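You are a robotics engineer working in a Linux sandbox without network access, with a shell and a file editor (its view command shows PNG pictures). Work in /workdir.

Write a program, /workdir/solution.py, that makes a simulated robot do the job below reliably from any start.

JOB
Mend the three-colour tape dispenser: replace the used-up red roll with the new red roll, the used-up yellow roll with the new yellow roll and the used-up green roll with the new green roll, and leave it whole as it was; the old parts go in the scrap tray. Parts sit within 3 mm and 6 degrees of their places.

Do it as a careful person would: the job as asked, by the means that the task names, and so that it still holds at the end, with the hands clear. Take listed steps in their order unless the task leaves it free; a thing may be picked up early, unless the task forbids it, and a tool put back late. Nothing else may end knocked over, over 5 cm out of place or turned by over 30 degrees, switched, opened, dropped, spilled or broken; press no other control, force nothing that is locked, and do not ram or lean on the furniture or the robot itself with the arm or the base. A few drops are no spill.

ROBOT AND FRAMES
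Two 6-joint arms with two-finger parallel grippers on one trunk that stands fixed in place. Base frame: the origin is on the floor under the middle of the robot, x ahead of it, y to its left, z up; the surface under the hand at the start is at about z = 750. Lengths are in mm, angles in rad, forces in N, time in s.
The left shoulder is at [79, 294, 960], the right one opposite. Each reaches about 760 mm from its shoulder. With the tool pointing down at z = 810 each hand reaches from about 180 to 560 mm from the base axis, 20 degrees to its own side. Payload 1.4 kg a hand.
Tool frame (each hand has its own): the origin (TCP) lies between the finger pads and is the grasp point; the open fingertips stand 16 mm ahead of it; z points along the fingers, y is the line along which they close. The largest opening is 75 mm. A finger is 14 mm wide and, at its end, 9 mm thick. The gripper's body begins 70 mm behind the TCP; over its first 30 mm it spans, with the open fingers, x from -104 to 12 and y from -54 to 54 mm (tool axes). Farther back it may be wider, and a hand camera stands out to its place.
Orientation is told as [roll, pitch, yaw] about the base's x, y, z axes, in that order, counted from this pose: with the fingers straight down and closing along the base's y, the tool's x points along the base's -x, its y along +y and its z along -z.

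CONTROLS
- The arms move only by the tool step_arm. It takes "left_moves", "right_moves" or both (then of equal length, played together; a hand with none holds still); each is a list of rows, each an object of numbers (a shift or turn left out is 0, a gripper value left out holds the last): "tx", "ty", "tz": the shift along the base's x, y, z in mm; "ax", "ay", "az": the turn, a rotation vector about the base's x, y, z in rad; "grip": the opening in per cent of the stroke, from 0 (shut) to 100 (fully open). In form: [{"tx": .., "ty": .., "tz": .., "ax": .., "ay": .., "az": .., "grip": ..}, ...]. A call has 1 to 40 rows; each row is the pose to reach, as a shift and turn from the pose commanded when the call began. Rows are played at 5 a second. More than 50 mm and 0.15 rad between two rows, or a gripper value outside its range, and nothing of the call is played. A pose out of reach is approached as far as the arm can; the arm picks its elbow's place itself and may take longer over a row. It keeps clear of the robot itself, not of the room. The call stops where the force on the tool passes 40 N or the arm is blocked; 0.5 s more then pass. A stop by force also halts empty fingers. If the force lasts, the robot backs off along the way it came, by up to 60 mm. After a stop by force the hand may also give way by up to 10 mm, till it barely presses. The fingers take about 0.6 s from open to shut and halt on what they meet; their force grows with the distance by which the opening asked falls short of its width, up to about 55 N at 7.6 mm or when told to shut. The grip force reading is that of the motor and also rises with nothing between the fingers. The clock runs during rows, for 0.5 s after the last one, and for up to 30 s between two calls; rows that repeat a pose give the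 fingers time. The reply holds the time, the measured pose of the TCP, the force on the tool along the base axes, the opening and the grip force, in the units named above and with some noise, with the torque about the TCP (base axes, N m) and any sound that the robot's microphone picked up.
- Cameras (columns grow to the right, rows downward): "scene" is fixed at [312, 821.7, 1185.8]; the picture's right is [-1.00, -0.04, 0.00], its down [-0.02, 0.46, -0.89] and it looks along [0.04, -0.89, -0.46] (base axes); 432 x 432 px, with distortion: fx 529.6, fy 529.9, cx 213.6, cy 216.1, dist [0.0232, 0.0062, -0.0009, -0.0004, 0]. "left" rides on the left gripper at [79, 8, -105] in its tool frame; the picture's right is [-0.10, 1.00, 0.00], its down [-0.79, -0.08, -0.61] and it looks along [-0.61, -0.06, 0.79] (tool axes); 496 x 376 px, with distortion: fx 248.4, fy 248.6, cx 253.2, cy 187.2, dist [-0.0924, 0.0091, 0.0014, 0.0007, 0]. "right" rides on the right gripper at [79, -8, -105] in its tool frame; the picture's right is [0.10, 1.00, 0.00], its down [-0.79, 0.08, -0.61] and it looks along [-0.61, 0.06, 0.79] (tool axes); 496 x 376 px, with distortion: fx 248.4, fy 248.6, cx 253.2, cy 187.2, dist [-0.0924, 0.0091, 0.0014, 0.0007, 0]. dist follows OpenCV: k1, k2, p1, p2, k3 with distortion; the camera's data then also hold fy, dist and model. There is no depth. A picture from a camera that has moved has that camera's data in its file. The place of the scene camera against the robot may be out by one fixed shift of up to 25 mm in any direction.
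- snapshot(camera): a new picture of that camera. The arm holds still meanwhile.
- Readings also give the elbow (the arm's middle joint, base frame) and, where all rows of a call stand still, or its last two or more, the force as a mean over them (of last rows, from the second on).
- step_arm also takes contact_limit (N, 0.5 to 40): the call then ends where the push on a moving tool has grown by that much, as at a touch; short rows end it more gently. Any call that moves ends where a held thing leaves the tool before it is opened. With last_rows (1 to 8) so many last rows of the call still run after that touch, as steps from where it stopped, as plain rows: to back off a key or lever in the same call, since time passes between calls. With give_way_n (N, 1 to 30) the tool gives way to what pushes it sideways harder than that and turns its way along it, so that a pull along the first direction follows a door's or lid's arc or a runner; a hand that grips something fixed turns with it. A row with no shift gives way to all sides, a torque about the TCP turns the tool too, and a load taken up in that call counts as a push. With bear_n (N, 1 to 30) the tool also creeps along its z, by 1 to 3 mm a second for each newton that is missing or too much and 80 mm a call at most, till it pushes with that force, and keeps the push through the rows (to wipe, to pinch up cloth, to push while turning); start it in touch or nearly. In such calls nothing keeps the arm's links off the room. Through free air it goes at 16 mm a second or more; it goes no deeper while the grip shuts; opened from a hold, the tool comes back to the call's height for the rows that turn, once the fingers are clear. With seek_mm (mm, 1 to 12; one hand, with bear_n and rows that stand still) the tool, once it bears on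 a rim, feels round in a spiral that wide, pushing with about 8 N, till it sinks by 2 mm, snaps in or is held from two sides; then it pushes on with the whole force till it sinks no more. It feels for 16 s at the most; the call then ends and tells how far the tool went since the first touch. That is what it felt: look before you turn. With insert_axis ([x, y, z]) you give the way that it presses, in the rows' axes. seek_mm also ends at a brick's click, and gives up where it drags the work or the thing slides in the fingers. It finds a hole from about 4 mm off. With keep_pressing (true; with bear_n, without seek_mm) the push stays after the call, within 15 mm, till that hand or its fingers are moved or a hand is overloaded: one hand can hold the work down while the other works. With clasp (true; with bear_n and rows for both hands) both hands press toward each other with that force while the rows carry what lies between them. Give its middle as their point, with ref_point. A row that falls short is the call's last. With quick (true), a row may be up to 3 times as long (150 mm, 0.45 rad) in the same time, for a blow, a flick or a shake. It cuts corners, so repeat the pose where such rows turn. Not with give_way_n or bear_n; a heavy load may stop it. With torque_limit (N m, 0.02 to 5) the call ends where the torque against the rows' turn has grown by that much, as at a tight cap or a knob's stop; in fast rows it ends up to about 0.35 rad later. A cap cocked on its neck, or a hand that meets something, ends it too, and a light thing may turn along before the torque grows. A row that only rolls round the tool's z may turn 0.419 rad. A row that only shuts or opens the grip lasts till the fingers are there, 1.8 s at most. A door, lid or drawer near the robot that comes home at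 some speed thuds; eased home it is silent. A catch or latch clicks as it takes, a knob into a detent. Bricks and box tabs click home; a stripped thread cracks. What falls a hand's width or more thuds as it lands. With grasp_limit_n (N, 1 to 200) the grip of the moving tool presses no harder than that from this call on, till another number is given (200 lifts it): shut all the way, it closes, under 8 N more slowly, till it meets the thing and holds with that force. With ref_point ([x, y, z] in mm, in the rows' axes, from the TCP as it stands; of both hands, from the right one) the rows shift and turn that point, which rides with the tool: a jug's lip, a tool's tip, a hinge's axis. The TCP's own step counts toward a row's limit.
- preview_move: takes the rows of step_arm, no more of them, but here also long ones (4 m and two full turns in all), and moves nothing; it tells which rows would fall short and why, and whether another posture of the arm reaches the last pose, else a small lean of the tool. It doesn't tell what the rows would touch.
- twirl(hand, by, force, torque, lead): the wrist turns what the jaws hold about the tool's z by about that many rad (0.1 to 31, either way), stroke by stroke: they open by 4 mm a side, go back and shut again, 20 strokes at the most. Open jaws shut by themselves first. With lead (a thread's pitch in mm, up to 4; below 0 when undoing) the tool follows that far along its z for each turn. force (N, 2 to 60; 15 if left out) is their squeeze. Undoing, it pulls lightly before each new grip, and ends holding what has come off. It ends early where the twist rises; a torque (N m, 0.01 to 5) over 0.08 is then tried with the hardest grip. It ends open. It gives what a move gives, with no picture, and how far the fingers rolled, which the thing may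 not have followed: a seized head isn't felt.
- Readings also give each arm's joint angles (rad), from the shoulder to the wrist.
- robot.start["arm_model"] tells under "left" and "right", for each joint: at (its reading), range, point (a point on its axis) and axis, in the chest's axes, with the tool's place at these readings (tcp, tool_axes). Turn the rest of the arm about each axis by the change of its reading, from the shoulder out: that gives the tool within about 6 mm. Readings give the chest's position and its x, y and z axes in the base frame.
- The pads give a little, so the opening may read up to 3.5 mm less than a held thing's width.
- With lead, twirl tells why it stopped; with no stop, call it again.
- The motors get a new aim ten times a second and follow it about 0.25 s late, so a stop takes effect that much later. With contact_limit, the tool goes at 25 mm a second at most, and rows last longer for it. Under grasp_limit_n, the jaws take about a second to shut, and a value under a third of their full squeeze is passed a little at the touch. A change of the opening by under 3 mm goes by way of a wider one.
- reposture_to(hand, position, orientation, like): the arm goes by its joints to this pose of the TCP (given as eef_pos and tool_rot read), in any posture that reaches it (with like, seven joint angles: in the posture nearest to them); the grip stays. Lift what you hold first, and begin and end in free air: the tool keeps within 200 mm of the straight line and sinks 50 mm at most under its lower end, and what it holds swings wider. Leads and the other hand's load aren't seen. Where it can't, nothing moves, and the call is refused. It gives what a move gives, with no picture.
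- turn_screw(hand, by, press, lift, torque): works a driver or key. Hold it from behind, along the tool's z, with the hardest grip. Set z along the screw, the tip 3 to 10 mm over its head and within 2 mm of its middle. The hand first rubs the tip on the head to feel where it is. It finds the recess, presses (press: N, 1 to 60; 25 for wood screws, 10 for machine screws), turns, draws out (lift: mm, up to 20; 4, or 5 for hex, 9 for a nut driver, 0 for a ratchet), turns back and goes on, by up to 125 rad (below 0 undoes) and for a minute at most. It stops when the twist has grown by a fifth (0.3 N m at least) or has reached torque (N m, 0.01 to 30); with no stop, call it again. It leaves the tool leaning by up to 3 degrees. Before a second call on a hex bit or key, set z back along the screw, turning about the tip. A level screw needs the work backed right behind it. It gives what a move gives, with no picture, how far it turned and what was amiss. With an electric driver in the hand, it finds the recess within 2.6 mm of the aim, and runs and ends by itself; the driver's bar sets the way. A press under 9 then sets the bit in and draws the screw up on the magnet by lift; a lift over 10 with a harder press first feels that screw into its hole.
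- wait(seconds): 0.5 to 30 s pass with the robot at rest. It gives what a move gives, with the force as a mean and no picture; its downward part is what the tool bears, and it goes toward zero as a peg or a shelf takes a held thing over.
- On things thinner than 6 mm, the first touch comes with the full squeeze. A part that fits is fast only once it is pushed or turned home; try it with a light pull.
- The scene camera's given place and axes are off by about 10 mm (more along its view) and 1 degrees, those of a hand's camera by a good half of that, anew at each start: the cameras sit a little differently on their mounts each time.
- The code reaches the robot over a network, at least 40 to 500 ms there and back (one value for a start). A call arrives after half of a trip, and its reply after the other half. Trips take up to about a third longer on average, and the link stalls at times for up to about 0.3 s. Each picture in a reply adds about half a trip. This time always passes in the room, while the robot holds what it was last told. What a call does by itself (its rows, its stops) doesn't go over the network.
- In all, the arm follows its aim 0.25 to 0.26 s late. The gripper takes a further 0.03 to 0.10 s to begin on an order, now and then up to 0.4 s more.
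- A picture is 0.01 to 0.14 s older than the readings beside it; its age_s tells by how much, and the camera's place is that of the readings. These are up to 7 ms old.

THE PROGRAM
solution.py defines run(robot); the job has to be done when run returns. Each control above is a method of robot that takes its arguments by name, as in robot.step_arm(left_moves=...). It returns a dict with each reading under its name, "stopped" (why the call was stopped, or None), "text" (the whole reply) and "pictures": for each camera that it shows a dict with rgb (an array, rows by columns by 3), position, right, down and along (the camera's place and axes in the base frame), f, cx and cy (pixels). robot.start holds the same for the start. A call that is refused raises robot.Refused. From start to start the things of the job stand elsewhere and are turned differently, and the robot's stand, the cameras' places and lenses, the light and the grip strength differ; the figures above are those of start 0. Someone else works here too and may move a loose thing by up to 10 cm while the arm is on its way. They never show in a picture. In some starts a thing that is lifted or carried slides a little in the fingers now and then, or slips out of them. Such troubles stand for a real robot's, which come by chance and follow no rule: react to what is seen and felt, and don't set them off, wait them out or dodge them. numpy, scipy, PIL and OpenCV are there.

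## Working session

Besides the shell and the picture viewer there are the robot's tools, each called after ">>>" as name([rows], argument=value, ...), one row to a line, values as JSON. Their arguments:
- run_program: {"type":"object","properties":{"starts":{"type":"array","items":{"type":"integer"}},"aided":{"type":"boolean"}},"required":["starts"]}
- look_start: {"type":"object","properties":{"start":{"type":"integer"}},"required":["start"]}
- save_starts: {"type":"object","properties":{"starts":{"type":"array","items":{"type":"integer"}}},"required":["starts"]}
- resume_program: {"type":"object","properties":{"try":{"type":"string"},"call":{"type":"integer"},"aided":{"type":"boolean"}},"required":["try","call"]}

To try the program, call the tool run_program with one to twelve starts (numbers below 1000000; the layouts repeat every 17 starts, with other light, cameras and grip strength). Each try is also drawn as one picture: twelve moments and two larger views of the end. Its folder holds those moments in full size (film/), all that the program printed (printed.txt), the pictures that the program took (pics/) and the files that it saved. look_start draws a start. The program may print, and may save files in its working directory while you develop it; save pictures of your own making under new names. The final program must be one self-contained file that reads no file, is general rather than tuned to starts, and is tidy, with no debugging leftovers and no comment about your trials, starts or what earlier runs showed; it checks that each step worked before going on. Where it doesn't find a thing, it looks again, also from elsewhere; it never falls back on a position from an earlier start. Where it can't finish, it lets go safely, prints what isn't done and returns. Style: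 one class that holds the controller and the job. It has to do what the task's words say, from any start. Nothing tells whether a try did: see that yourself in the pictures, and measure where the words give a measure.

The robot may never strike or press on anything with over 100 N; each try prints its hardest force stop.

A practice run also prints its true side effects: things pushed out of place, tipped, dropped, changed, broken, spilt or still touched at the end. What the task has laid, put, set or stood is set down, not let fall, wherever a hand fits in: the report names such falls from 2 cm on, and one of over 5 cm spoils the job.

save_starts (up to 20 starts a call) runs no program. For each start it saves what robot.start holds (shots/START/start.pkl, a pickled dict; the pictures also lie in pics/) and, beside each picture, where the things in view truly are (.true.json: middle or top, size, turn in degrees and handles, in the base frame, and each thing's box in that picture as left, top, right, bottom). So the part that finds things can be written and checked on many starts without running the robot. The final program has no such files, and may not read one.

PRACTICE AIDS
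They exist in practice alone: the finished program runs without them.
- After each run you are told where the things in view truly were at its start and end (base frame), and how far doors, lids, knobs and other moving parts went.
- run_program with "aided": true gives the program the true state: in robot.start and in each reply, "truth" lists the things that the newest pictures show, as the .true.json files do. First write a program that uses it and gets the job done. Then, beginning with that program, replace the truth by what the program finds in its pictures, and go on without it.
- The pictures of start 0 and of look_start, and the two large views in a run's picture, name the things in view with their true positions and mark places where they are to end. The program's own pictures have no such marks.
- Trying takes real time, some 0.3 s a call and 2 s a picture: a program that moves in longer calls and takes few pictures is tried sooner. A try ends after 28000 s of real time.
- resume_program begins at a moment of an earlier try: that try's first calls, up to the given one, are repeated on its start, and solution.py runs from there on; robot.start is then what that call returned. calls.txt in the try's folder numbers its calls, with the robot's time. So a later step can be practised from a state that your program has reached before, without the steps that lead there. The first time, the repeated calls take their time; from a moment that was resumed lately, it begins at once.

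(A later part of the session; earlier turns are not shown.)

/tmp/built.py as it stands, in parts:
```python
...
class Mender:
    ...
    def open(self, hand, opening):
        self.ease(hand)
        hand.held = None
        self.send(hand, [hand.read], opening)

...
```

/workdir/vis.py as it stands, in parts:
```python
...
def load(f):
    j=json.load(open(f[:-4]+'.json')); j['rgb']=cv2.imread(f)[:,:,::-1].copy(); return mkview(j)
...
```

```bash
cd /workdir; cat src/g_plan.py
```

```text
    # ---------------------------------------------------------------------------- planning

    def bay(self, colour):
        return self.dispenser @ shift(X * BAY[colour])

    def in_bay(self, colour, place):
        """Whether both pins lie in the slots, the right way round and within 3 mm along them.
        Toward the collar's side the wall itself stops the roll well within that."""
        local = inverse(self.bay(colour)) @ place
        return -3 < local[0, 3] < 5 and norm(local[1:3, 3]) < 3.2 and angle(local[:3, 0], X) < 6

    def place_of(self, thing):
        return self.bay(thing.colour) if self.bays[thing.colour] is thing else thing.place

    def holder(self, thing):
        return next((hand for hand in self.hands if hand.held is thing), None)

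    def relief(self, but=None):
        """How high things other than the dispenser may stand on each cell of the desk."""
        heights = np.where(self.bare > 0, 0.0, 35.0)
        cells = np.dstack([CELLS, np.full(heights.shape, TABLE)])
        heights[self.on_dispenser(cells, 11)] = 12
        if self.tray is not None:
            beyond = (np.abs(apply(inverse(self.tray), cells)[..., :2]) - TRAY.half).max(2)
            heights[beyond < 10] = TRAY.rim
            heights[beyond < -10] = 0
        if but and but.place is not None:
            heights[cells_near(but.place[:3, 3], max(but.radius, 20) + 11)] = 0
            heights[(bridged(self.edges) | (self.bumps > 0)) & ~cells_near(but.place[:3, 3], but.radius + 1)] = 35
        for thing in self.things:
            if thing.place is not None and thing is not but:
                heights[cells_near(thing.place[:3, 3], max(thing.radius, 20) + 6)] = 2 * (thing.place[2, 3] - TABLE) + 4
        return np.maximum(heights, 1.5 * cv2.GaussianBlur(heights, (0, 0), 3))

    @staticmethod
    def crowding(T, width, heights):
        """How much of a hand that closes on this width dips into what may stand on the desk."""
        points = apply(T, np.r_[hand_points(width + SPARE), hand_points(width)])
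        below = heights[cell_of(points)]
        return np.maximum(0, TABLE + below + 4 - points[:, 2])[below > 1].sum() / 5

    def plan(self, hand, place, grips, width, heights):
        """The reachable tool pose, with one of these grips on a round thing at this place, that
        keeps the hand clearest of all around it and the arm most at ease; None if there is none."""
        outline, walls = hand_points(width + SPARE), moved(self.dispenser, DISPENSER_SOLIDS)
        floor, options = min(TABLE + TRAY.floor, place[2, 3] - max(HALF, width / 2 * norm(place[:2, 0]))), []
        surroundings = place[:3, 3] + lattice((40, 20), (0, 1), (0, 1))
        for rank, grip in enumerate(grips):
            poses = place @ ROLLED[::1 if from_side(grip) else 3] @ inverse(grip)
            for T, q, raised in zip(poses, solve(hand.arm, poses), solve(hand.arm, shift(Z * HOVER) @ poses)):
                if T[2, 2] > -0.6 or abs(T[2, 1]) > 0.5 or margin(hand.arm, q) < REACH_MARGIN:
                    continue
                points = apply(T, outline)
                room = clearance(points, walls)
                if room > -1.5 and points[:, 2].min() > floor + 1:
                    eye = apply(T, hand.camera[:3, 3]) + Z * HOVER
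                    hidden = (entry(surroundings - eye, moved(shift(-eye), TRUNK)[0]) < 1).mean()
                    strain = (15 * abs(q[5]) + np.interp(min(q[2], raised[2]), (0.4, 0.8, 1.1), (260, 36, 0))
                              + 200 * max(0, 0.3 - margin(hand.arm, q)))
                    cost = (self.crowding(T, width, heights) + strain + 12 * rank + 25 * max(0, 5 - room)
                            + 150 * abs(T[2, 1]) + 4 * max(0, 25 - clearance(points, TRUNK)) + 300 * hidden
                            + 12 * in_side_walls(points, place).sum())
                    options.append(Record(T=T, grip=grip, width=width, room=room, cost=cost))
        options.sort(key=lambda option: option.cost)
        return next((option for option in options if self.reaches(hand, option.T, 45)), None)

    def plan_pick(self, hand, thing, grips):
        return self.plan(hand, self.place_of(thing), grips, 2 * thing.radius, self.relief(thing))

    def plan_thread(self, roll, grips):
        return self.plan(self.helper, roll.place @ shift(X * STANDS_OUT), grips, 2 * COLLAR, self.relief(roll))

    def plan_seat(self, roll, grips):
        return self.plan(self.keeper, self.bay(roll.colour), grips, 2 * ROLL, self.relief())

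    @staticmethod
    def good_grips(planner, roll, grips):
        """The grips with which a later step is about as easy as it can be, the best first."""
        plans = [plan for plan in (planner(roll, [grip]) for grip in grips) if plan]
        costs = [plan.cost + 2 * rank for rank, plan in enumerate(plans)]
        return [plans[k].grip for k in np.argsort(costs) if costs[k] < min(costs) + 40]

    def share_work(self, roll):
        """Choose which hand is to work at a roll's bay; it had best reach the scrap tray too."""
        costs = []
        for self.keeper, self.helper in (self.hands, self.hands[::-1]):
            seat = self.plan_seat(roll, ROLL_GRIPS)
            thread = roll.place is not None and self.plan_thread(roll, COLLAR_GRIPS)
            far = self.tray is None or norm(self.tray[:2, 3] - self.keeper.arm.points[0][:2]) > 610
            costs.append((seat.cost if seat else 999) + (min(thread.cost, 60) if thread else 60)
                         + (0 if self.keeper is self.porter() else 110 if far else 25))
        self.keeper, self.helper = self.hands if costs[0] <= costs[1] else self.hands[::-1]

    def porter(self, core=None):
        """The hand that holds a used-up roll if it reaches the scrap tray, or else the one by the tray."""
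        holder = core and self.holder(core)
        if holder and self.tray is not None and self.scrap_spot(holder) is not None:
            return holder
        return self.left if self.tray is None or self.tray[1, 3] > -30 else self.right

    @staticmethod
    def rests(hand, point, headings):
        """The poses in which what a hand holds can be set down on a point."""
        radius, steep = hand.held.radius, abs(hand.holds[2, 0])
        lying = [shift(point + Z * (radius + (radius == DRUM))) @ spin(Z, heading) for heading in headings]
        standing = [axis_pose(point + Z * (PIN if radius == DRUM else HALF), Z, X)]
        return lying * int(steep < 0.85) + standing * int(steep > 0.5)

    def scrap_spot(self, hand):
        """A free place in the scrap tray for what a hand holds, in the tray's frame; None if there is none."""
        heights, options = self.relief(), []
        others = [core.place[:2, 3] for core in self.cores.values() if core.place is not None]
        for point in lattice((52, 26), (26, 26), (0, 1)) + Z * TRAY.floor:
            room = min([norm(apply(self.tray, point)[:2] - other) for other in others], default=99)
            for place in self.rests(hand, point, range(0, 360, 45)) if room > 36 else ():
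                plan = self.plan(hand, self.tray @ place, [hand.holds], 2 * CORE, heights)
                if plan:
                    options.append((plan.cost - min(room, 70) - 0.3 * abs(point[0]), place))
        return cheapest(options)

    def bare_places(self, hands, radius):
        """Points of the desk with free room round them and near these hands, the best first."""
        room = cv2.distanceTransform(np.uint8(self.relief() < 15), cv2.DIST_L2, 5) * CELL
        room[self.on_dispenser(np.dstack([CELLS, np.full(room.shape, TABLE)]), radius + 15)] = 0
        stretch = np.max([np.linalg.norm(CELLS - hand.arm.points[0][:2], axis=2) for hand in hands], 0)
        merit = np.minimum(room, 65) - 0.25 * np.maximum(stretch - 450, 0) - 0.5 * np.maximum(310 - CELLS[..., 0], 0)
        merit[(room < radius + 8) | (CELLS[..., 0] < 240) | (np.abs(CELLS[..., 1]) > 340)] = -np.inf
        if self.tray is not None:
            merit[cells_near(self.tray[:3, 3], 100)] = -np.inf
        while merit.max() > -np.inf:
            point = np.r_[CELLS[np.unravel_index(merit.argmax(), merit.shape)], TABLE]
            merit[cells_near(point, 30)] = -np.inf
            yield point

    def free_spot(self, hand):
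        """A bare place for what a hand holds; if it can be, where the hand that will need it can take it."""
        thing, heights = hand.held, self.relief()
        user = (self.keeper, self.side_grips(thing)[:2]) if from_side(hand.holds) else (self.helper, TOP_GRIPS[:3])
        if thing.radius == CORE and thing.spindle is None:
            user = self.porter(), user[1]
        for grips in ([(hand, [hand.holds]), user], [(hand, [hand.holds])]):
            options = []
            for rank, point in enumerate(islice(self.bare_places([h for h, _ in grips], thing.radius), 15)):
                for place in self.rests(hand, point, range(0, 360, 30)):
                    plans = [self.plan(h, place, choice, 2 * thing.radius, heights) for h, choice in grips]
                    if all(plans):
                        options.append((sum(plan.cost for plan in plans) + 10 * rank, place))
                if options and min(cost for cost, _ in options) < 50 + 20 * rank:
                    break
            if options:
                return cheapest(options)
        raise Trouble(f"there is no free place for the {thing.name}")

    @staticmethod
    def side_grips(thing):
        return {DRUM: DRUM_GRIPS, CORE: CORE_GRIPS, ROLL: ROLL_GRIPS}[thing.radius]

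    @staticmethod
    def end_grips(thing):
        return COLLAR_GRIPS if thing.radius == DRUM else TOP_GRIPS

    def meeting(self, holder, grips, width):
        """Where in the air to hold a thing, and the other hand's pose in that thing's frame for one
        of these grips, with the fingers of both hands between each other. None if they don't fit,
        or if that has been tried twice with this hold."""
        if holder.meetings > 1:
            return None
        taker, own, pairs = holder.other, inverse(holder.holds), {}
        for rank, grip in enumerate(grips):
            for T in ROLLED @ inverse(grip):
                if abs(T[:3, 1] @ own[:3, 1]) < 0.5:
                    room = min(hands_apart(own, holder.width, T, width + spare) for spare in (0, SPARE))
                    kind = (np.cross(T[:3, 1], own[:3, 1])[0] > 0, grip[0, 0] > 0)
                    if room > 0.8 and min(room, 6) - rank > pairs.get(kind, [-np.inf])[0]:
                        pairs[kind] = min(room, 6) - rank, T
        now = self.tool(holder) @ holder.holds
        places = np.r_[(IN_THE_AIR[:, None] @ ROLLED[::3]).reshape(-1, 4, 4), [now]]
        heights = cv2.blur(self.relief(), (25, 25))[cell_of(places[:, :3, 3])]
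        corners, options = np.concatenate(hand_parts(STROKE)), []
        for room, T in pairs.values():
            poses = [(holder, places @ own), (taker, places @ T), (taker, places @ T @ shift(BACK * 80))]
            ease = np.min([margin(hand.arm, solve(hand.arm, P)) for hand, P in poses], 0)
            low = np.min([(P[:, 2, :3] @ corners.T).min(1) + P[:, 2, 3] for _, P in poses], 0)
            spread = sum(SIDE[hand.name] * (P[:, 1, :3] @ hand.arm.wrist + P[:, 1, 3]) for hand, P in poses[:2])
            merit = (100 * np.minimum(ease, 0.5) + 0.15 * np.minimum(spread, 200) + 8 * room - 0.5 * heights
                     - 10 * (poses[0][1][:, 2, 2] + poses[1][1][:, 2, 2]) + 3 * (places[:, :3, :3] * now[:3, :3]).sum((1, 2)))
            merit[-1] += 20
            merit[(ease < REACH_MARGIN) | (low < SAFE_HEIGHT) | (spread < 60) | (places[:, 2, 0] < 0.2)] = -np.inf
            options += [(merit[k], places[k], T) for k in np.argsort(-merit)[:20] if merit[k] > -np.inf]
        plans = []
        for merit, place, T in options:
            if self.reaches(holder, place @ own) and all(
                    self.reaches(taker, place @ T @ shift(BACK * gap)) for gap in (0, 80)):
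                read = [forward(hand.arm, self.joints_for(hand, place @ P)[0])[0] for hand, P in ((holder, own), (taker, T))]
                plans.append(Record(place=place, T=T, merit=merit + 6 * min(0, bodies_apart(*read) - 2)))
        return max(plans, key=lambda plan: plan.merit, default=None)
```

```bash
cd /workdir; cat src/h_job.py
```

```text
    # ---------------------------------------------------------------------------- handling

    def sight(self, hand, thing):
        """Look at a resting thing, and note where it is now."""
        view = self.look(hand)
        if self.bays[thing.colour] is thing:
            self.need_dispenser(view)
        elif not self.locate(view, thing):
            thing.place = None
            raise Trouble(f"the {thing.name} is not where it was")
        elif thing.place is not None and not self.in_tray(thing):
            self.note_edges(view, thing)

    def need_dispenser(self, view):
        if not view.dispenser:
            self.recover()
            if not any(other.dispenser for other in self.look_around(self.dispenser[:3, 3])):
                raise Trouble("the dispenser is nowhere to be seen")
            raise Trouble("the dispenser was not where it had been")

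    def over(self, hand, thing, planner, opening=None):
        """Go above a resting thing and look at it; gives the plan, fitted to what was seen."""
        self.park(hand.other)
        plan = planner()
        for attempt in range(4):
            if not plan:
                raise Trouble(f"the {thing.name} is out of the {hand.name} hand's reach")
            before = self.place_of(thing)
            self.travel(hand, shift(Z * HOVER) @ plan.T, opening)
            self.sight(hand, thing)
            change, heights, fresh = self.place_of(thing) @ inverse(before), self.relief(thing), planner()
            plan.T = change @ plan.T
            stayed = apart(self.place_of(thing), before)[0] < 18 and norm(turn_of(change)) < 0.2
            gain = fresh and self.crowding(plan.T, plan.width, heights) - self.crowding(fresh.T, plan.width, heights)
            if stayed and (not fresh or gain < 40 or attempt > 1):
                return plan
            plan = fresh
        raise Trouble(f"the {thing.name} does not stay in its place")

    def pick(self, hand, thing, grips):
        width = 2 * thing.radius
        plan = self.over(hand, thing, lambda: self.plan_pick(hand, thing, grips), width + SPARE)
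        self.approach(hand, plan.T, (26, 14, 6, 0))
        self.settle(hand, plan.T, 1.2, 3)
        if apart(self.tool(hand), plan.T)[0] > 5 or not self.shut(hand, thing.force, width):
            for side in (-1, 1) if hand.width > width else ():
                self.bumps[cells_near(apply(plan.T, (0, side * (thing.radius + 8), 12)), 7)] = 1
            raise Trouble(f"the {hand.name} hand does not get hold of the {thing.name}")
        self.take(hand, thing, self.place_of(thing))
        if thing.spindle and not from_side(hand.holds):
            thing.spindle = 0
        self.withdraw(hand)
        self.look(hand)

    def above(self, hand, place):
        """Carry a thing to above a place and look; gives the place as the hand will have it."""
        self.park(hand.other)
        plan = self.plan(hand, place, [hand.holds], hand.width, self.relief())
        if not plan:
            raise Trouble(f"a place is out of the {hand.name} hand's reach")
        self.travel(hand, shift(Z * 55) @ plan.T)
        return plan.T @ plan.grip, self.look(hand)

    def put_down(self, hand, place):
        thing, standing = hand.held, place[2, 0] > 0.9
        self.approach(hand, place @ inverse(hand.holds), (26, 14, 6, 1))
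        if standing and thing.radius > DRUM and thing.spindle is not None:
            self.settle(hand, shift(Z * 1.5) @ place @ inverse(hand.holds), 3, 2)
            thing.spindle, thing.fast = STANDS_OUT, False
        self.open(hand, hand.width + SPARE)
        thing.place = None if standing and thing.radius == DRUM else place
        thing.hint, thing.shifted = place[:3, 3], True
        self.withdraw(hand)

    def set_aside(self, hand):
        """Set a thing down on the bare desk. A spindle cannot stand, so it is first taken from the side."""
        if hand.held.radius == DRUM and not from_side(hand.holds) and self.hand_over(hand, DRUM_GRIPS):
            hand = hand.other
        self.put_down(hand, self.above(hand, self.free_spot(hand))[0])

    def meet(self, holder, plan, opening):
        """Bring the free hand to what the other holds; gives that thing's place."""
        taker, thing = holder.other, holder.held
        holder.meetings += 1
        if max(apart(plan.place, self.tool(holder) @ holder.holds)) > 0.01:
            self.park(taker)
            self.travel(holder, plan.place @ inverse(holder.holds))
            self.look(holder)
        place = self.tool(holder) @ holder.holds
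        way = (place @ plan.T)[:3, :3] @ BACK
        self.travel(taker, shift(way * 80) @ place @ plan.T, opening)
        for gaps, slack in (((), 16), ((45, 26), 5)):
            self.approach(taker, place @ plan.T, gaps, way)
            found = self.measure(self.look(taker), model_of(thing), place, slack, 0.04)
            if found.score > 0.5:
                place = found.place
            elif not gaps:
                raise Trouble(f"the {taker.name} hand does not see the {thing.name}")
        self.approach(taker, place @ plan.T, (19, 12, 6, 0), way)
        self.settle(taker, place @ plan.T, 1.5, 2)
        return place

    def back_off(self, hand):
        self.withdraw(hand, self.tool(hand)[:3, :3] @ BACK, 80)

    def hand_over(self, giver, grips):
        """Pass a thing to the other hand, if that can take it with one of these grips."""
        taker, thing = giver.other, giver.held
        width = girth(thing, grips[0])
        plan = not taker.held and self.meeting(giver, grips, width)
        if not plan:
            return False
        place = self.meet(giver, plan, width + SPARE)
        if not self.shut(taker, thing.force, width):
            raise Trouble(f"the {taker.name} hand closed to {taker.width} mm at the {thing.name}")
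        self.take(taker, thing, place)
        self.open(giver, giver.width + 10)
        self.back_off(giver)
        self.look(taker)
        return True

    def obtain(self, thing, hand, grips, suits):
        """Get a thing into a hand with a grip that suits, by way of the other hand or the desk if need be."""
        other = hand.other
        if not grips:
            raise Trouble(f"no grip on the {thing.name} will do")
        for _ in range(7):
            if hand.held is thing and suits(hand.holds):
                return
            if other.held is thing and not hand.held:
                if not self.hand_over(other, grips):
                    self.set_aside(other)
                continue
            taker, choice = (hand, None) if hand.held else self.taker_for(thing, hand, grips)
            if not taker.held:
                self.pick(taker, thing, choice)
            elif not (taker.held is thing and self.hand_over(taker, self.counter_grips(thing, taker.holds))):
                self.set_aside(taker)
        raise Trouble(f"the {hand.name} hand does not get a good grip on the {thing.name}")

    def counter_grips(self, thing, grip):
        return self.end_grips(thing) if from_side(grip) else self.side_grips(thing)

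    def taker_for(self, thing, hand, grips):
        """Which hand should pick a thing up, and how, if it is wanted in this hand with these grips."""
        if self.place_of(thing) is None:
            self.search(thing)
        counter, every = self.counter_grips(thing, grips[0]), self.side_grips(thing) + self.end_grips(thing)
        for taker, choice in ((hand, grips), (hand.other, counter[:3]), (hand.other, counter),
                              (hand, every), (hand.other, every)):
            if self.plan_pick(taker, thing, choice):
                return taker, choice
        thing.hint, thing.place = self.place_of(thing)[:3, 3], None
        raise Trouble(f"the {thing.name} lies where neither hand can take it")

    # ---------------------------------------------------------------------------- the job

    def ready_roll(self, roll):
        """Make sure that a new roll stands where the helper can work on it with ease."""
        holder = self.holder(roll)
        if not holder:
            if roll.place is None:
                self.search(roll)
            if roll.place[2, 0] > 0.98 and self.plan_thread(roll, COLLAR_GRIPS):
                easy = self.plan_pick(self.helper, roll, TOP_GRIPS[:3])
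                if roll.shifted or easy and easy.cost < 80:
                    return
            holder = min(self.hands, key=lambda hand: getattr(self.plan_pick(hand, roll, TOP_GRIPS), "cost", np.inf))
        self.obtain(roll, holder, TOP_GRIPS, lambda grip: not from_side(grip))
        self.set_aside(holder)

    def draw_spindle(self, colour):
        """The keeper lifts the used-up roll out of its bay; the helper draws the spindle from it."""
        core, spindle, roll = self.cores[colour], self.spindles[colour], self.rolls[colour]
        keeper, hand = self.keeper, self.helper
        self.ready_roll(roll)
        self.obtain(core, keeper, CORE_GRIPS, from_side)
        plan = self.meeting(keeper, self.good_grips(self.plan_thread, roll, COLLAR_GRIPS), 2 * COLLAR)
        if not plan:
            self.set_aside(keeper)
            raise Trouble(f"the fingers do not fit round the collar of the {spindle.name}")
        place = self.meet(keeper, plan, 2 * COLLAR + 12)
        for back in (1.5, 3, 5, None):
            if self.shut(hand, core.force, 2 * COLLAR):
                break
            if back is None or hand.width < 2 * COLLAR:
                raise Trouble(f"the {hand.name} hand closed to {hand.width} mm at the {spindle.name}")
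            self.open(hand, 2 * COLLAR + 10)
            self.settle(hand, place @ shift(X * back) @ plan.T, 0.8)
        self.shut(hand, spindle.force, 2 * COLLAR)
        self.take(hand, spindle, place @ shift(X * core.spindle))
        start = self.tool(hand)
        for distance in (24, 60):
            self.line(hand, shift(place[:3, 0] * distance) @ start, 4)
        core.spindle = None
        self.look(keeper)

    def scrap(self, colour):
        """Lay the used-up roll in the scrap tray, and see that it is there."""
        core = self.cores[colour]
        if self.tray is None:
            self.find_tray()
        if core.place is None and not self.holder(core):
            self.search(core)
        if not self.in_tray(core):
            hand = self.porter(core)
            self.obtain(core, hand, CORE_GRIPS + TOP_GRIPS, lambda grip: True)
            place = self.scrap_spot(hand)
            if place is None:
                self.find_tray()
                raise Trouble("no free place in the scrap tray is in reach")
            place, view = self.above(hand, self.tray @ place)
            place = inverse(self.tray) @ place
            self.follow_tray(view)
            place = self.tray @ place
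            if any(other.done and apart(other.place, place)[0] < 34 for other in self.cores.values()):
                raise Trouble("the place in the scrap tray is taken")
            self.put_down(hand, place)
            self.sight(hand, core)
        core.done = self.in_tray(core)

    def in_tray(self, thing):
        if thing.place is None or self.tray is None:
            return False
        local = apply(inverse(self.tray), thing.place[:3, 3])
        return (np.abs(local[:2]) < TRAY.half - 8).all() and local[2] < 35

    def thread(self, colour):
        """Put the spindle into the new roll, nose first, till its pin stands on the desk."""
        hand, spindle, roll = self.helper, self.spindles[colour], self.rolls[colour]
        self.ready_roll(roll)
        self.obtain(spindle, hand, self.good_grips(self.plan_thread, roll, COLLAR_GRIPS),
                    lambda grip: self.plan_thread(roll, [grip]))
        plan = self.over(hand, roll, lambda: self.plan_thread(roll, [hand.holds]))
        attitude, aside = (plan.T @ plan.grip)[:3, :3], unit(plan.T[:3, 0] * (1, 1, 0)) * self.aside()

        def aim():
            return pose(attitude, roll.place[:3, 3] + Z * STANDS_OUT + aside) @ inverse(hand.holds)
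        self.approach(hand, aim(), (38, 29))
        self.sight(hand, roll)
        self.lower_into(hand, aim(), (25, 22, 19, 16, 12, 6, 1), 5.5)
        self.open(hand, 2 * COLLAR + SPARE)
        roll.spindle = STANDS_OUT
        self.withdraw(hand, distance=30)

    def push_home(self, roll):
        """The helper's fingertips push on the collar till the spindle snaps into the roll."""
        plan = self.meeting(self.keeper, PUSH_GRIPS, 0)
        if not plan:
            self.set_aside(self.keeper)
            raise Trouble(f"the spindle in the {roll.name} is out of reach")
        plan.T, self.sounds = shift(X * (roll.spindle + 2)) @ plan.T, ""
        place = self.meet(self.keeper, plan, 11)
        for depth in range(8, 45 + int(roll.spindle), 7):
            if "snap" not in self.sounds:
                self.line(self.helper, place @ shift(X * -depth) @ plan.T, 4)
        roll.spindle, roll.fast = 0, True
        self.back_off(self.helper)
        self.look(self.keeper)

    def seat(self, colour):
        """Lower the new roll with its spindle into the bay, and see that it sits there."""
        hand, roll = self.keeper, self.rolls[colour]
        self.obtain(roll, hand, self.good_grips(self.plan_seat, roll, ROLL_GRIPS),
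                    lambda grip: self.plan_seat(roll, [grip]))
        if not roll.fast:
            return self.push_home(roll)
        before = self.bay(colour)
        place, view = self.above(hand, before)
        self.need_dispenser(view)
        if apart(before, self.bay(colour))[0] > 15:
            raise Trouble("the dispenser is not where it was")

        def aim(along):
            return self.bay(colour) @ shift(X * along) @ inverse(before) @ place @ inverse(hand.holds)
        # The spindle enters midway between the walls, and then leans its collar toward one of them.
        midway = (NOSE - SPINDLE) / 2 + self.aside()
        self.approach(hand, aim(midway), (46, 38))
        self.look(hand)
        self.lower_into(hand, aim(midway), (33, 29, 25, 21, 15, 14), 19)
        self.lower_into(hand, aim(0.5), (9, 4, 0, 0), 8)
        if not roll.fast:
            raise Trouble(f"the spindle has come loose in the {roll.name}")
        self.open(hand, 2 * ROLL + 12)
        self.bays[colour] = roll
        self.withdraw(hand)
        self.inspect(roll, self.look(hand))

    def inspect(self, roll, view):
        """See whether a new roll sits in its bay within 3 mm and 6 degrees."""
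        bay = self.bay(roll.colour)
        found = self.measure(view, model_of(roll), bay, 10, 0.1)
        roll.done = found.score > 0.5 and self.in_bay(roll.colour, found.place)
        if not roll.done:
            self.bays[roll.colour], roll.hint = None, bay[:3, 3]
            roll.place = found.place if found.score > 0.5 else None
            raise Trouble(f"the {roll.name} does not sit in its bay")

    def recover(self):
        """After trouble: feel what the hands still hold, and get them clear."""
        for hand in self.hands:
            with suppress(Exception):
                self.send(hand, [hand.read] * 3)
        for hand in self.hands:
            if hand.held and hand.width < hand.gripped - 6:
                hand.held.hint, hand.held = self.tool(hand)[:3, 3], None
        for hand in sorted(self.hands, key=lambda hand: bool(hand.held)):
            core = hand.held and self.cores[hand.held.colour]
            if core and hand.held.radius == DRUM and core.spindle is not None:
                hand.held = None if hand.other.held is core else core
            with suppress(Exception):
                if not hand.held:
                    self.open(hand, min(hand.width + 12, STROKE))
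                if apart(self.tool(hand), self.tool(hand.other))[0] < 70:
                    self.back_off(hand)
                elif self.lowest(hand, self.tool(hand)) < TABLE + 60:
                    self.withdraw(hand)

    def attempt(self, step, *arguments):
        """Take a step, and recover if it fails; tell whether it worked."""
        try:
            step(*arguments)
        except Exception as trouble:
            print(trouble)
            self.recover()
            return False
        return True

    def renew(self, colour):
        """Take the steps that one colour still needs, each up to a few times."""
        core, roll, tries = self.cores[colour], self.rolls[colour], Counter()
        self.share_work(roll)
        while not (core.done and roll.done):
            if core.spindle is not None:
                step = self.draw_spindle
            elif not core.done and tries[self.scrap] < TRIES and (not self.helper.held or self.porter(core).held is core):
                step = self.scrap
            else:
                step = self.thread if roll.spindle is None else self.seat
            tries[step] += 1
            if tries[step] > TRIES or roll.done and step != self.scrap:
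                return
            self.attempt(step, colour)

    def let_go(self):
        """Set down whatever the hands still hold, and take them away."""
        for hand in self.hands * 2:
            if hand.held:
                self.attempt(self.set_aside, hand)
            self.attempt(self.park, hand)

    def mend(self):
        if self.attempt(self.survey):
            for colour in COLOURS * 2:
                self.attempt(self.renew, colour)
                self.let_go()
        for thing in [*self.cores.values(), *self.rolls.values()]:
            if not thing.done:
                print(f"Not done: the {thing.name} is not in {'its bay' if thing.radius == ROLL else 'the scrap tray'}.")


def run(robot):
    Mender(robot).mend()
```

```bash
cd /workdir; cat S S2 L V; ./S2 027:35 70
```

```text
#!/usr/bin/env python3
# anomalies of a run: S run[:start]
import sys,glob,re,numpy as np
r,s=(sys.argv[1]+':*').split(':')[:2]
for d in sorted(glob.glob(f'/workdir/runs/{int(r):03d}_start{s}'),key=lambda d:int(d.split('start')[-1])):
    L=open(d+'/log.txt').read().split('\n');step='';out=[];ins=[];col=[]
    for l in L:
        if '==' in l: step=l.split('==')[1].strip()[:26]
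        vec=lambda key:np.array(re.search(key+r' \[([^\]]*)\]',l).group(1).split(),float)
        m=re.search(r' (\d\.\d\d)/(\d+)',l);odd=False
        if 'DROP' in l or ' state ' in l or 'RECOVER' in l or 'ABORT' in l or 'Traceback' in l or 'Error' in l or 'REJECTED' in l or ' spot ' in l or '== search' in l or '== set_aside' in l or 'keeper right' in l: odd=True
        elif '!!' in l: odd=not re.search(r"None \['heard: (pop|snap)'\]",l)
        elif 'shut right for 30' in l: col.append('+' if 'True' in l else '-')
        elif 'shut' in l: odd='False' in l
        elif 'settle' in l: odd='False' in l or norm>7 if (norm:=np.linalg.norm(vec('err'))) else False
        elif 'approach' in l: odd=np.linalg.norm(vec('err'))>4.5
        elif 'measure' in l and m:
            odd=float(m.group(1))<.62 or np.linalg.norm(vec('off'))>15
            if 'inspect' in step: ins.append(f"{m.group(1)} {np.linalg.norm(vec('off')):.1f}mm {l.split()[-1]}")
        elif ' held ' in l and m:
            a=np.array(re.findall(r'(?<!ax)\[([^\]t]*)\]',l)[0].split(),float);odd=float(m.group(1))<.56 or np.linalg.norm(a-vec('was'))>5.5
        if odd: out.append(f'   {step:26}|'+re.sub(r'\s+',' ',l)[:150])
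    print(d.split('/')[-1],L[-3:-1],'collar',''.join(col).replace('++','+'),'inspect',ins);print('\n'.join(out[:int(sys.argv[2]) if len(sys.argv)>2 else 30]))
#!/bin/bash
# short story of a run: drops, recoveries, finds
r=${1%%:*}; s=${1#*:}; [ "$s" = "$1" ] && s='*'
for d in runs/$(printf %03d $((10#$r)))_start$s; do echo "#### $d"; grep -E "DROP|RECOVER|FOUND|Error|left the|ABORT|DONE|UNFIN|== set_aside|keeper right|state .*[0-9e]->" $d/log.txt | grep -v "forced drop" | grep -vE "state .* (None->None|0->0|15.0->15.0)" | sed -E 's/ +/ /g; s/ t[0-9]+\]/]/; s/step_arm stopped in//; s/; the commanded.*//' | cut -c1-135 | awk '{k=$0; sub(/^\[[0-9]+\] /,"",k); if(k!=p) print; p=k}' | head -${2:-45}; done
#!/bin/bash
# show the log of a run: L run[:start] [from] [count]
r=${1%%:*}; s=${1#*:}; [ "$s" = "$1" ] && s='*'
grep -v "  learn\|cam \|0 calls" runs/$(printf %03d $((10#$r)))_start$s/log.txt | tail -n +${2:-1} | head -n ${3:-500} | cut -c1-170
#!/usr/bin/env python3
# V run start:call ... -> v/m.jpg : crops round the fits of saved looks
import sys,glob,numpy as np,cv2,pickle
from mont import mont
from dev import make_view,project
r=int(sys.argv[1]);ims=[];labs=[];full=False;cols=4
for a in sys.argv[2:]:
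    if a=='full': full=True;continue
    if ':' in a: s,a=a.split(':')
    f=glob.glob(f'/workdir/runs/{r:03d}_start{s}/dbg/{int(a):03d}_*.jpg')
    if not f: print('missing',s,a);continue
    im=cv2.imread(f[0])[...,::-1]
    if full: im=cv2.resize(im,None,fx=.62,fy=.62,interpolation=cv2.INTER_AREA)
    else:
        d=pickle.load(open(f[0][:-3]+'pkl','rb'));v=make_view(d['picture'])
        c=project(v,d['fits'][-1][0][:3,3])*2 if d['fits'] else np.array([496,300.])
        c=np.clip(c,[190,170],[802,582]).astype(int);im=im[c[1]-170:c[1]+170,c[0]-190:c[0]+190]
    ims.append(np.ascontiguousarray(im));labs.append(f'{s}:{a}')
mont(ims,'/workdir/v/m.jpg',3 if full else 5,1.0,labels=labs)
#### runs/027_start35
[33] DROP used-up red roll old row 6/25 [330.1 23.1 897.3]
[39] spot v39 used-up red roll FOUND [274.2 82.7 769.8] ax[-54 -83 -10] sp 0 0.81/130 paint 0.97
[167] == set_aside right
[256] == set_aside left
[258] DROP new yellow roll loose row 11/15 [333.2 340.6 890.8]
[266] spot v266 new yellow roll FOUND [210.2 287.5 757.3] ax[ 0 2 100] sp None 1.00/159 paint 0.97
[276] == set_aside left
[310] Error Traceback (most recent call last):
TypeError: unsupported operand type(s) for +: 'NoneType' and 'int'
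[310] RECOVER unsupported operand type(s) for +: 'NoneType' and 'int'
[331] == set_aside right
[353] == set_aside left
[365] spot v365 spindle of the yellow roll FOUND [258. 300.4 769.2] ax[100 -7 0] sp 0 0.92/67 paint 0.94
[365] RECOVER the spindle of the yellow roll lies where neither hand can take it
[371] spot v371 spindle of the yellow roll FOUND [260.8 296.5 767.4] ax[100 -5 -1] sp 0 1.00/74 paint 0.93
[371] RECOVER the spindle of the yellow roll lies where neither hand can take it
[377] spot v377 spindle of the yellow roll FOUND [259.5 296.8 768.7] ax[100 -5 0] sp 0 0.99/72 paint 0.92
[377] RECOVER the spindle of the yellow roll lies where neither hand can take it
[383] spot v383 spindle of the yellow roll FOUND [259.8 296.6 768.2] ax[100 -5 0] sp 0 1.00/73 paint 0.92
[383] RECOVER the spindle of the yellow roll lies where neither hand can take it
[389] spot v389 spindle of the yellow roll FOUND [259.8 297. 767.9] ax[100 -5 0] sp 0 1.00/74 paint 0.92
[389] RECOVER the spindle of the yellow roll lies where neither hand can take it
[395] spot v395 spindle of the yellow roll FOUND [258.4 296.6 770.5] ax[ 61 -29 74] sp 0 0.97/70 paint 0.92
[402] RECOVER the left hand does not get hold of the spindle of the yellow roll
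[417] == set_aside right
[522] DROP new green roll fast row 5/26 [341.9 57.9 919.9]
[528] spot v528 new green roll FOUND [434.6 -23.4 770.9] ax[ 4 100 3] sp 0 0.87/69 paint 0.93
[539] !!  row 6 (left hand): the held thing left the tool
[539] RECOVER the left arm stopped: stopped in row 6 (left hand): the held thing left the tool
[547] spot v547 new green roll FOUND [421.5 32.8 771.4] ax[-34 15 93] sp None 0.85/153 paint 0.96
[559] state v559 new green roll None->3 0.64/81 paint 0.92 (was 0.62 0.82)
[574] state v574 new green roll 3->3 0.61/89 paint 0.79 (was 0.61 0.79)
[594] state v594 new green roll 0->None 0.68/117 paint 0.92 (was 0.58 0.59)
[594] RECOVER the spindle has fallen out of the new green roll
[610] == set_aside right
[632] == set_aside left
[656] spot v656 spindle of the green roll FOUND [321. 175.9 771.8] ax[-11 -81 -58] sp 0 0.61/38 paint 0.95
[658] RECOVER the spindle of the green roll is not where it was
[668] spot v668 spindle of the green roll FOUND [343.4 211.6 771. ] ax[ 44 25 -86] sp 0 0.64/46 paint 0.96
[670] RECOVER the spindle of the green roll is not where it was
[689] spot v689 spindle of the green roll FOUND [321.6 174.7 770.1] ax[ -8 -80 -60] sp 0 0.63/36 paint 0.97
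[692] RECOVER the spindle of the green roll is not where it was
[692] ABORT too many recoveries
[692] UNFINISHED
```

View /workdir/v/m.jpg

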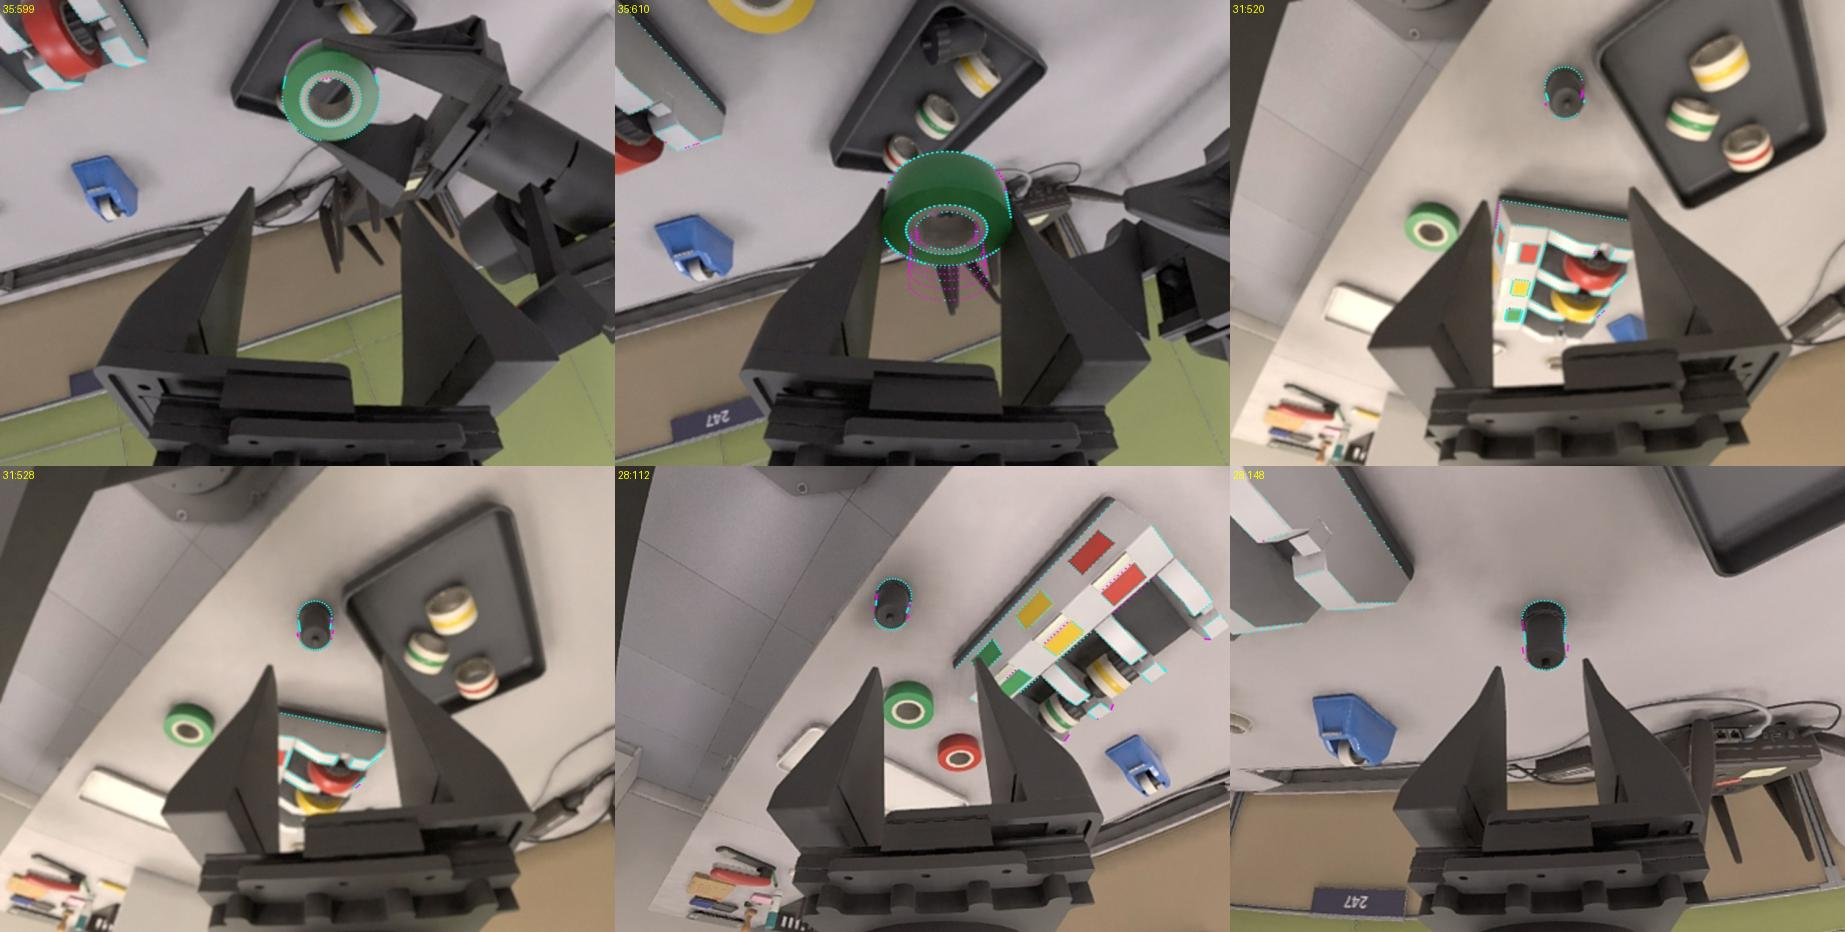

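```bash
cd /workdir; cat t_loose.py t_plan.py lk.py | head -90; ls /tmp/loose.pkl; cat sub.py; ls runs | tail -12; du -sh runs; df -h . | tail -1
```

```text
# collect saved views that show loose things (by truth)
import glob,pickle,sys,collections
from lk import *
def cases(runs):
    out=[]
    for d in sorted(sum([glob.glob(f'runs/{r:03d}_start*') for r in runs],[])):
        for f in sorted(glob.glob(d+'/dbg/*.pkl')):
            D=pickle.load(open(f,'rb'));T=D['truth'] or []
            rings=[np.array(t['centre']) for t in T if t['name'].endswith(' roll') and 'clear' not in t['name']]
            for t in T:
                if t['name']=='ribbed spindle' and t['centre'][2]<792 and all(np.hypot(*(r-t['centre'])[:2])>9 for r in rings) and not (D['held'] or '').startswith('spindle'):
                    out.append((f,t))
    return out
if __name__=='__main__':
    C=cases([int(a) for a in sys.argv[1:]]);pickle.dump(C,open('/tmp/loose.pkl','wb'))
    g=collections.defaultdict(list)
    for f,t in C: g[f.split('/')[1],tuple(np.round(np.array(t['centre'])/6).astype(int)*6),t['tilt']//8*8].append(f.split('/')[-1][:5])
    for k,v in g.items(): print(k[0],[int(x) for x in k[1]],k[2],len(v),v[:5])
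from mock import *
import json,sys
def truth(s):
    T={}
    for f in glob.glob(f'/workdir/shots/{s}/pics/*.true.json'):
        for t in json.load(open(f))['things']: T[t['name']]=t
    return T
def setup(s):
    m=Mender(Mock(s));T=truth(s);c=lambda n:np.array(T[n]['centre'])
    m.dispenser=axis_pose(c('used-up yellow roll'),c('used-up red roll')-c('used-up green roll'),Z);m.bare+=1
    m.tray=shift((*c('scrap tray')[:2],750))@spin(Z,T['scrap tray']['yaw']+90)
    for k in COLOURS: m.rolls[k].place=axis_pose(c(k+' roll'),Z,X)
    return m
def tilt(g): return round(np.degrees(np.arctan2(-g[0,0],-g[2,0])))
def d(p,h): return f'{tilt(p.grip):4}/{np.degrees(np.arcsin(p.T[2,1])):3.0f} r{min(p.room,9):.0f} e{solve(h.arm,p.T)[2]:.1f}' if p else '      ------    '
if __name__=='__main__':
  for s in range(17):
    m=setup(s);t=time.time();o=f'{s:2}'
    for k in COLOURS:
        p=m.plan_pick(m.left,m.cores[k],CORE_GRIPS);m.bays[k]=None;o+=' |'+d(p,m.left)+d(m.plan_seat(m.rolls[k],ROLL_GRIPS),m.left)[:11]
        q=m.plan_thread(m.rolls[k],COLLAR_GRIPS);r=m.plan_pick(m.right,m.rolls[k],TOP_GRIPS);o+=d(q,m.right)[:4]+d(q,m.right)[-5:]+d(r,m.right)[:4]
        m.left.held,m.left.holds=m.cores[k],p.grip;sp=m.scrap_spot(m.left);m.cores[k].place=m.tray@sp;o+=f' t{sp[0,3]:3.0f},{sp[1,3]:3.0f}'
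    print(o,f'{time.time()-t:.0f}s')
# offline helper: load a saved look and try fits on it
import pickle,sys,numpy as np,cv2
import dev
from dev import *
def load(p):
    d=pickle.load(open(p,'rb'));v=make_view(d['picture']);v.camera=d['camera'];v.solids=list(d['solids']);v.d=d;return v
def show(v,items,out,s=6,box=None,pad=45):
    im=cv2.resize((np.clip(v.image/200,0,1)**.6*255).astype(np.uint8),None,fx=s,fy=s,interpolation=cv2.INTER_CUBIC)
    allp=[]
    for it in items:
        if isinstance(it,tuple):
            p,px,n,c=visible_edges(v,it[0],it[1]);good=[None]*len(px)
        else:
            if not hasattr(it,'pixels'): continue
            px,good=it.pixels,it.good
        allp+=list(px)
        for q,g in zip(px,good):
            cv2.circle(im,tuple(((q+.5)*s*16-8).astype(int).tolist()),24,(255,255,0) if g is None else (0,255,255) if g else (255,0,255),-1,cv2.LINE_AA,4)
    if box is None:
        c=np.mean(allp,0);box=[c[0]-pad,c[1]-pad,c[0]+pad,c[1]+pad]
    x0,y0,x1,y1=[max(0,int(b*s)) for b in box]
    im=im[y0:y1,x0:x1]
    if out: cv2.imwrite(out,im[...,::-1])
    return im
/tmp/loose.pkl
def sub(p,a,b):
    p=p if p[0]=='/' else '/workdir/'+p;s=open(p).read();assert a in s,(p,a);open(p,'w').write(s.replace(a,b,1))
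def between(p,a,b,new):
    p=p if p[0]=='/' else '/workdir/'+p;s=open(p).read();i=s.index(a);j=s.index(b,i) if b else len(s);open(p,'w').write(s[:i]+new+s[j:])
025_start27
025_start9
026_start34
026_start36
027_start28
027_start29
027_start30
027_start31
027_start32
027_start33
027_start35
027_start44
3.7G	runs
/dev/vda        252G  5.1G   77G   7% /
```

```bash
cd /workdir; python3 t_loose.py 27 | cut -c1-150; python3 -c "
import pickle
C=pickle.load(open('/tmp/loose.pkl','rb'));print(len(C));print(C[0])
D=pickle.load(open(C[0][0],'rb'));print(D.keys());print([ (t['name'],t.get('centre')) for t in D['truth']])"
```

```text
027_start28 [324, 6, 768] 0 4 ['103_l', '110_l', '112_l', '114_l']
027_start28 [594, 246, 768] 0 2 ['148_l', '150_l']
027_start28 [600, 246, 762] 96 1 ['165_l']
027_start28 [360, 198, 762] 96 1 ['198_l']
027_start29 [390, -18, 768] 0 14 ['280_r', '282_l', '285_l', '293_l', '298_r']
027_start29 [396, -12, 774] 16 1 ['358_l']
027_start29 [402, -12, 774] 16 35 ['373_l', '385_l', '397_l', '412_l', '426_l']
027_start31 [342, 78, 774] 64 2 ['455_l', '457_l']
027_start31 [324, 108, 768] 0 38 ['467_l', '473_l', '476_r', '479_r', '487_r']
027_start33 [348, -162, 762] 96 4 ['206_l', '213_l', '216_r', '220_l']
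027_start33 [354, -162, 762] 96 1 ['235_l']
027_start35 [276, 294, 762] 96 87 ['264_l', '266_l', '268_l', '276_l', '278_l']
027_start35 [354, 168, 768] 96 28 ['594_l', '599_r', '602_r', '610_r', '613_r']
027_start44 [540, -348, 762] 96 17 ['117_l', '119_l', '121_l', '123_l', '125_l']
027_start44 [468, 0, 762] 96 1 ['210_l']
027_start44 [306, 264, 762] 96 1 ['265_l']
237
('runs/027_start28/dbg/103_l.pkl', {'name': 'ribbed spindle', 'centre': [326.0, 5.0, 769.0], 'size': [30.0, 30.0, 49.0], 'yaw': 80.0, 'tilt': 0, 'foot_top_z': [744.0, 793.0]})
dict_keys(['picture', 'hand', 'q', 'width', 'other', 'camera', 'mount', 'solids', 'truth', 'step', 'held', 'holds', 'fits', 'dispenser'])
[('three-colour tape dispenser', [475.0, 83.0, 778.0]), ('ribbed spindle', [326.0, 5.0, 769.0]), ('ribbed spindle', [498.0, 85.0, 795.0]), ('ribbed spindle', [503.0, 32.0, 795.0]), ('red roll', [508.0, -104.0, 759.0]), ('yellow roll', [625.0, -92.0, 759.0]), ('green roll', [409.0, -80.0, 759.0]), ('used-up red roll', [443.0, 308.0, 830.0]), ('used-up yellow roll', [498.0, 85.0, 795.0]), ('used-up green roll', [503.0, 32.0, 795.0]), ('scrap', None), ('scrap tray', [444.0, 344.0, 762.0]), ('supply tray', [476.0, -233.0, 756.0]), ('front right aerial', [770.0, 403.0, 820.0]), ('network plug', [776.0, 479.0, 779.0]), ('stapler arm', [431.0, -700.0, 791.0])]
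```

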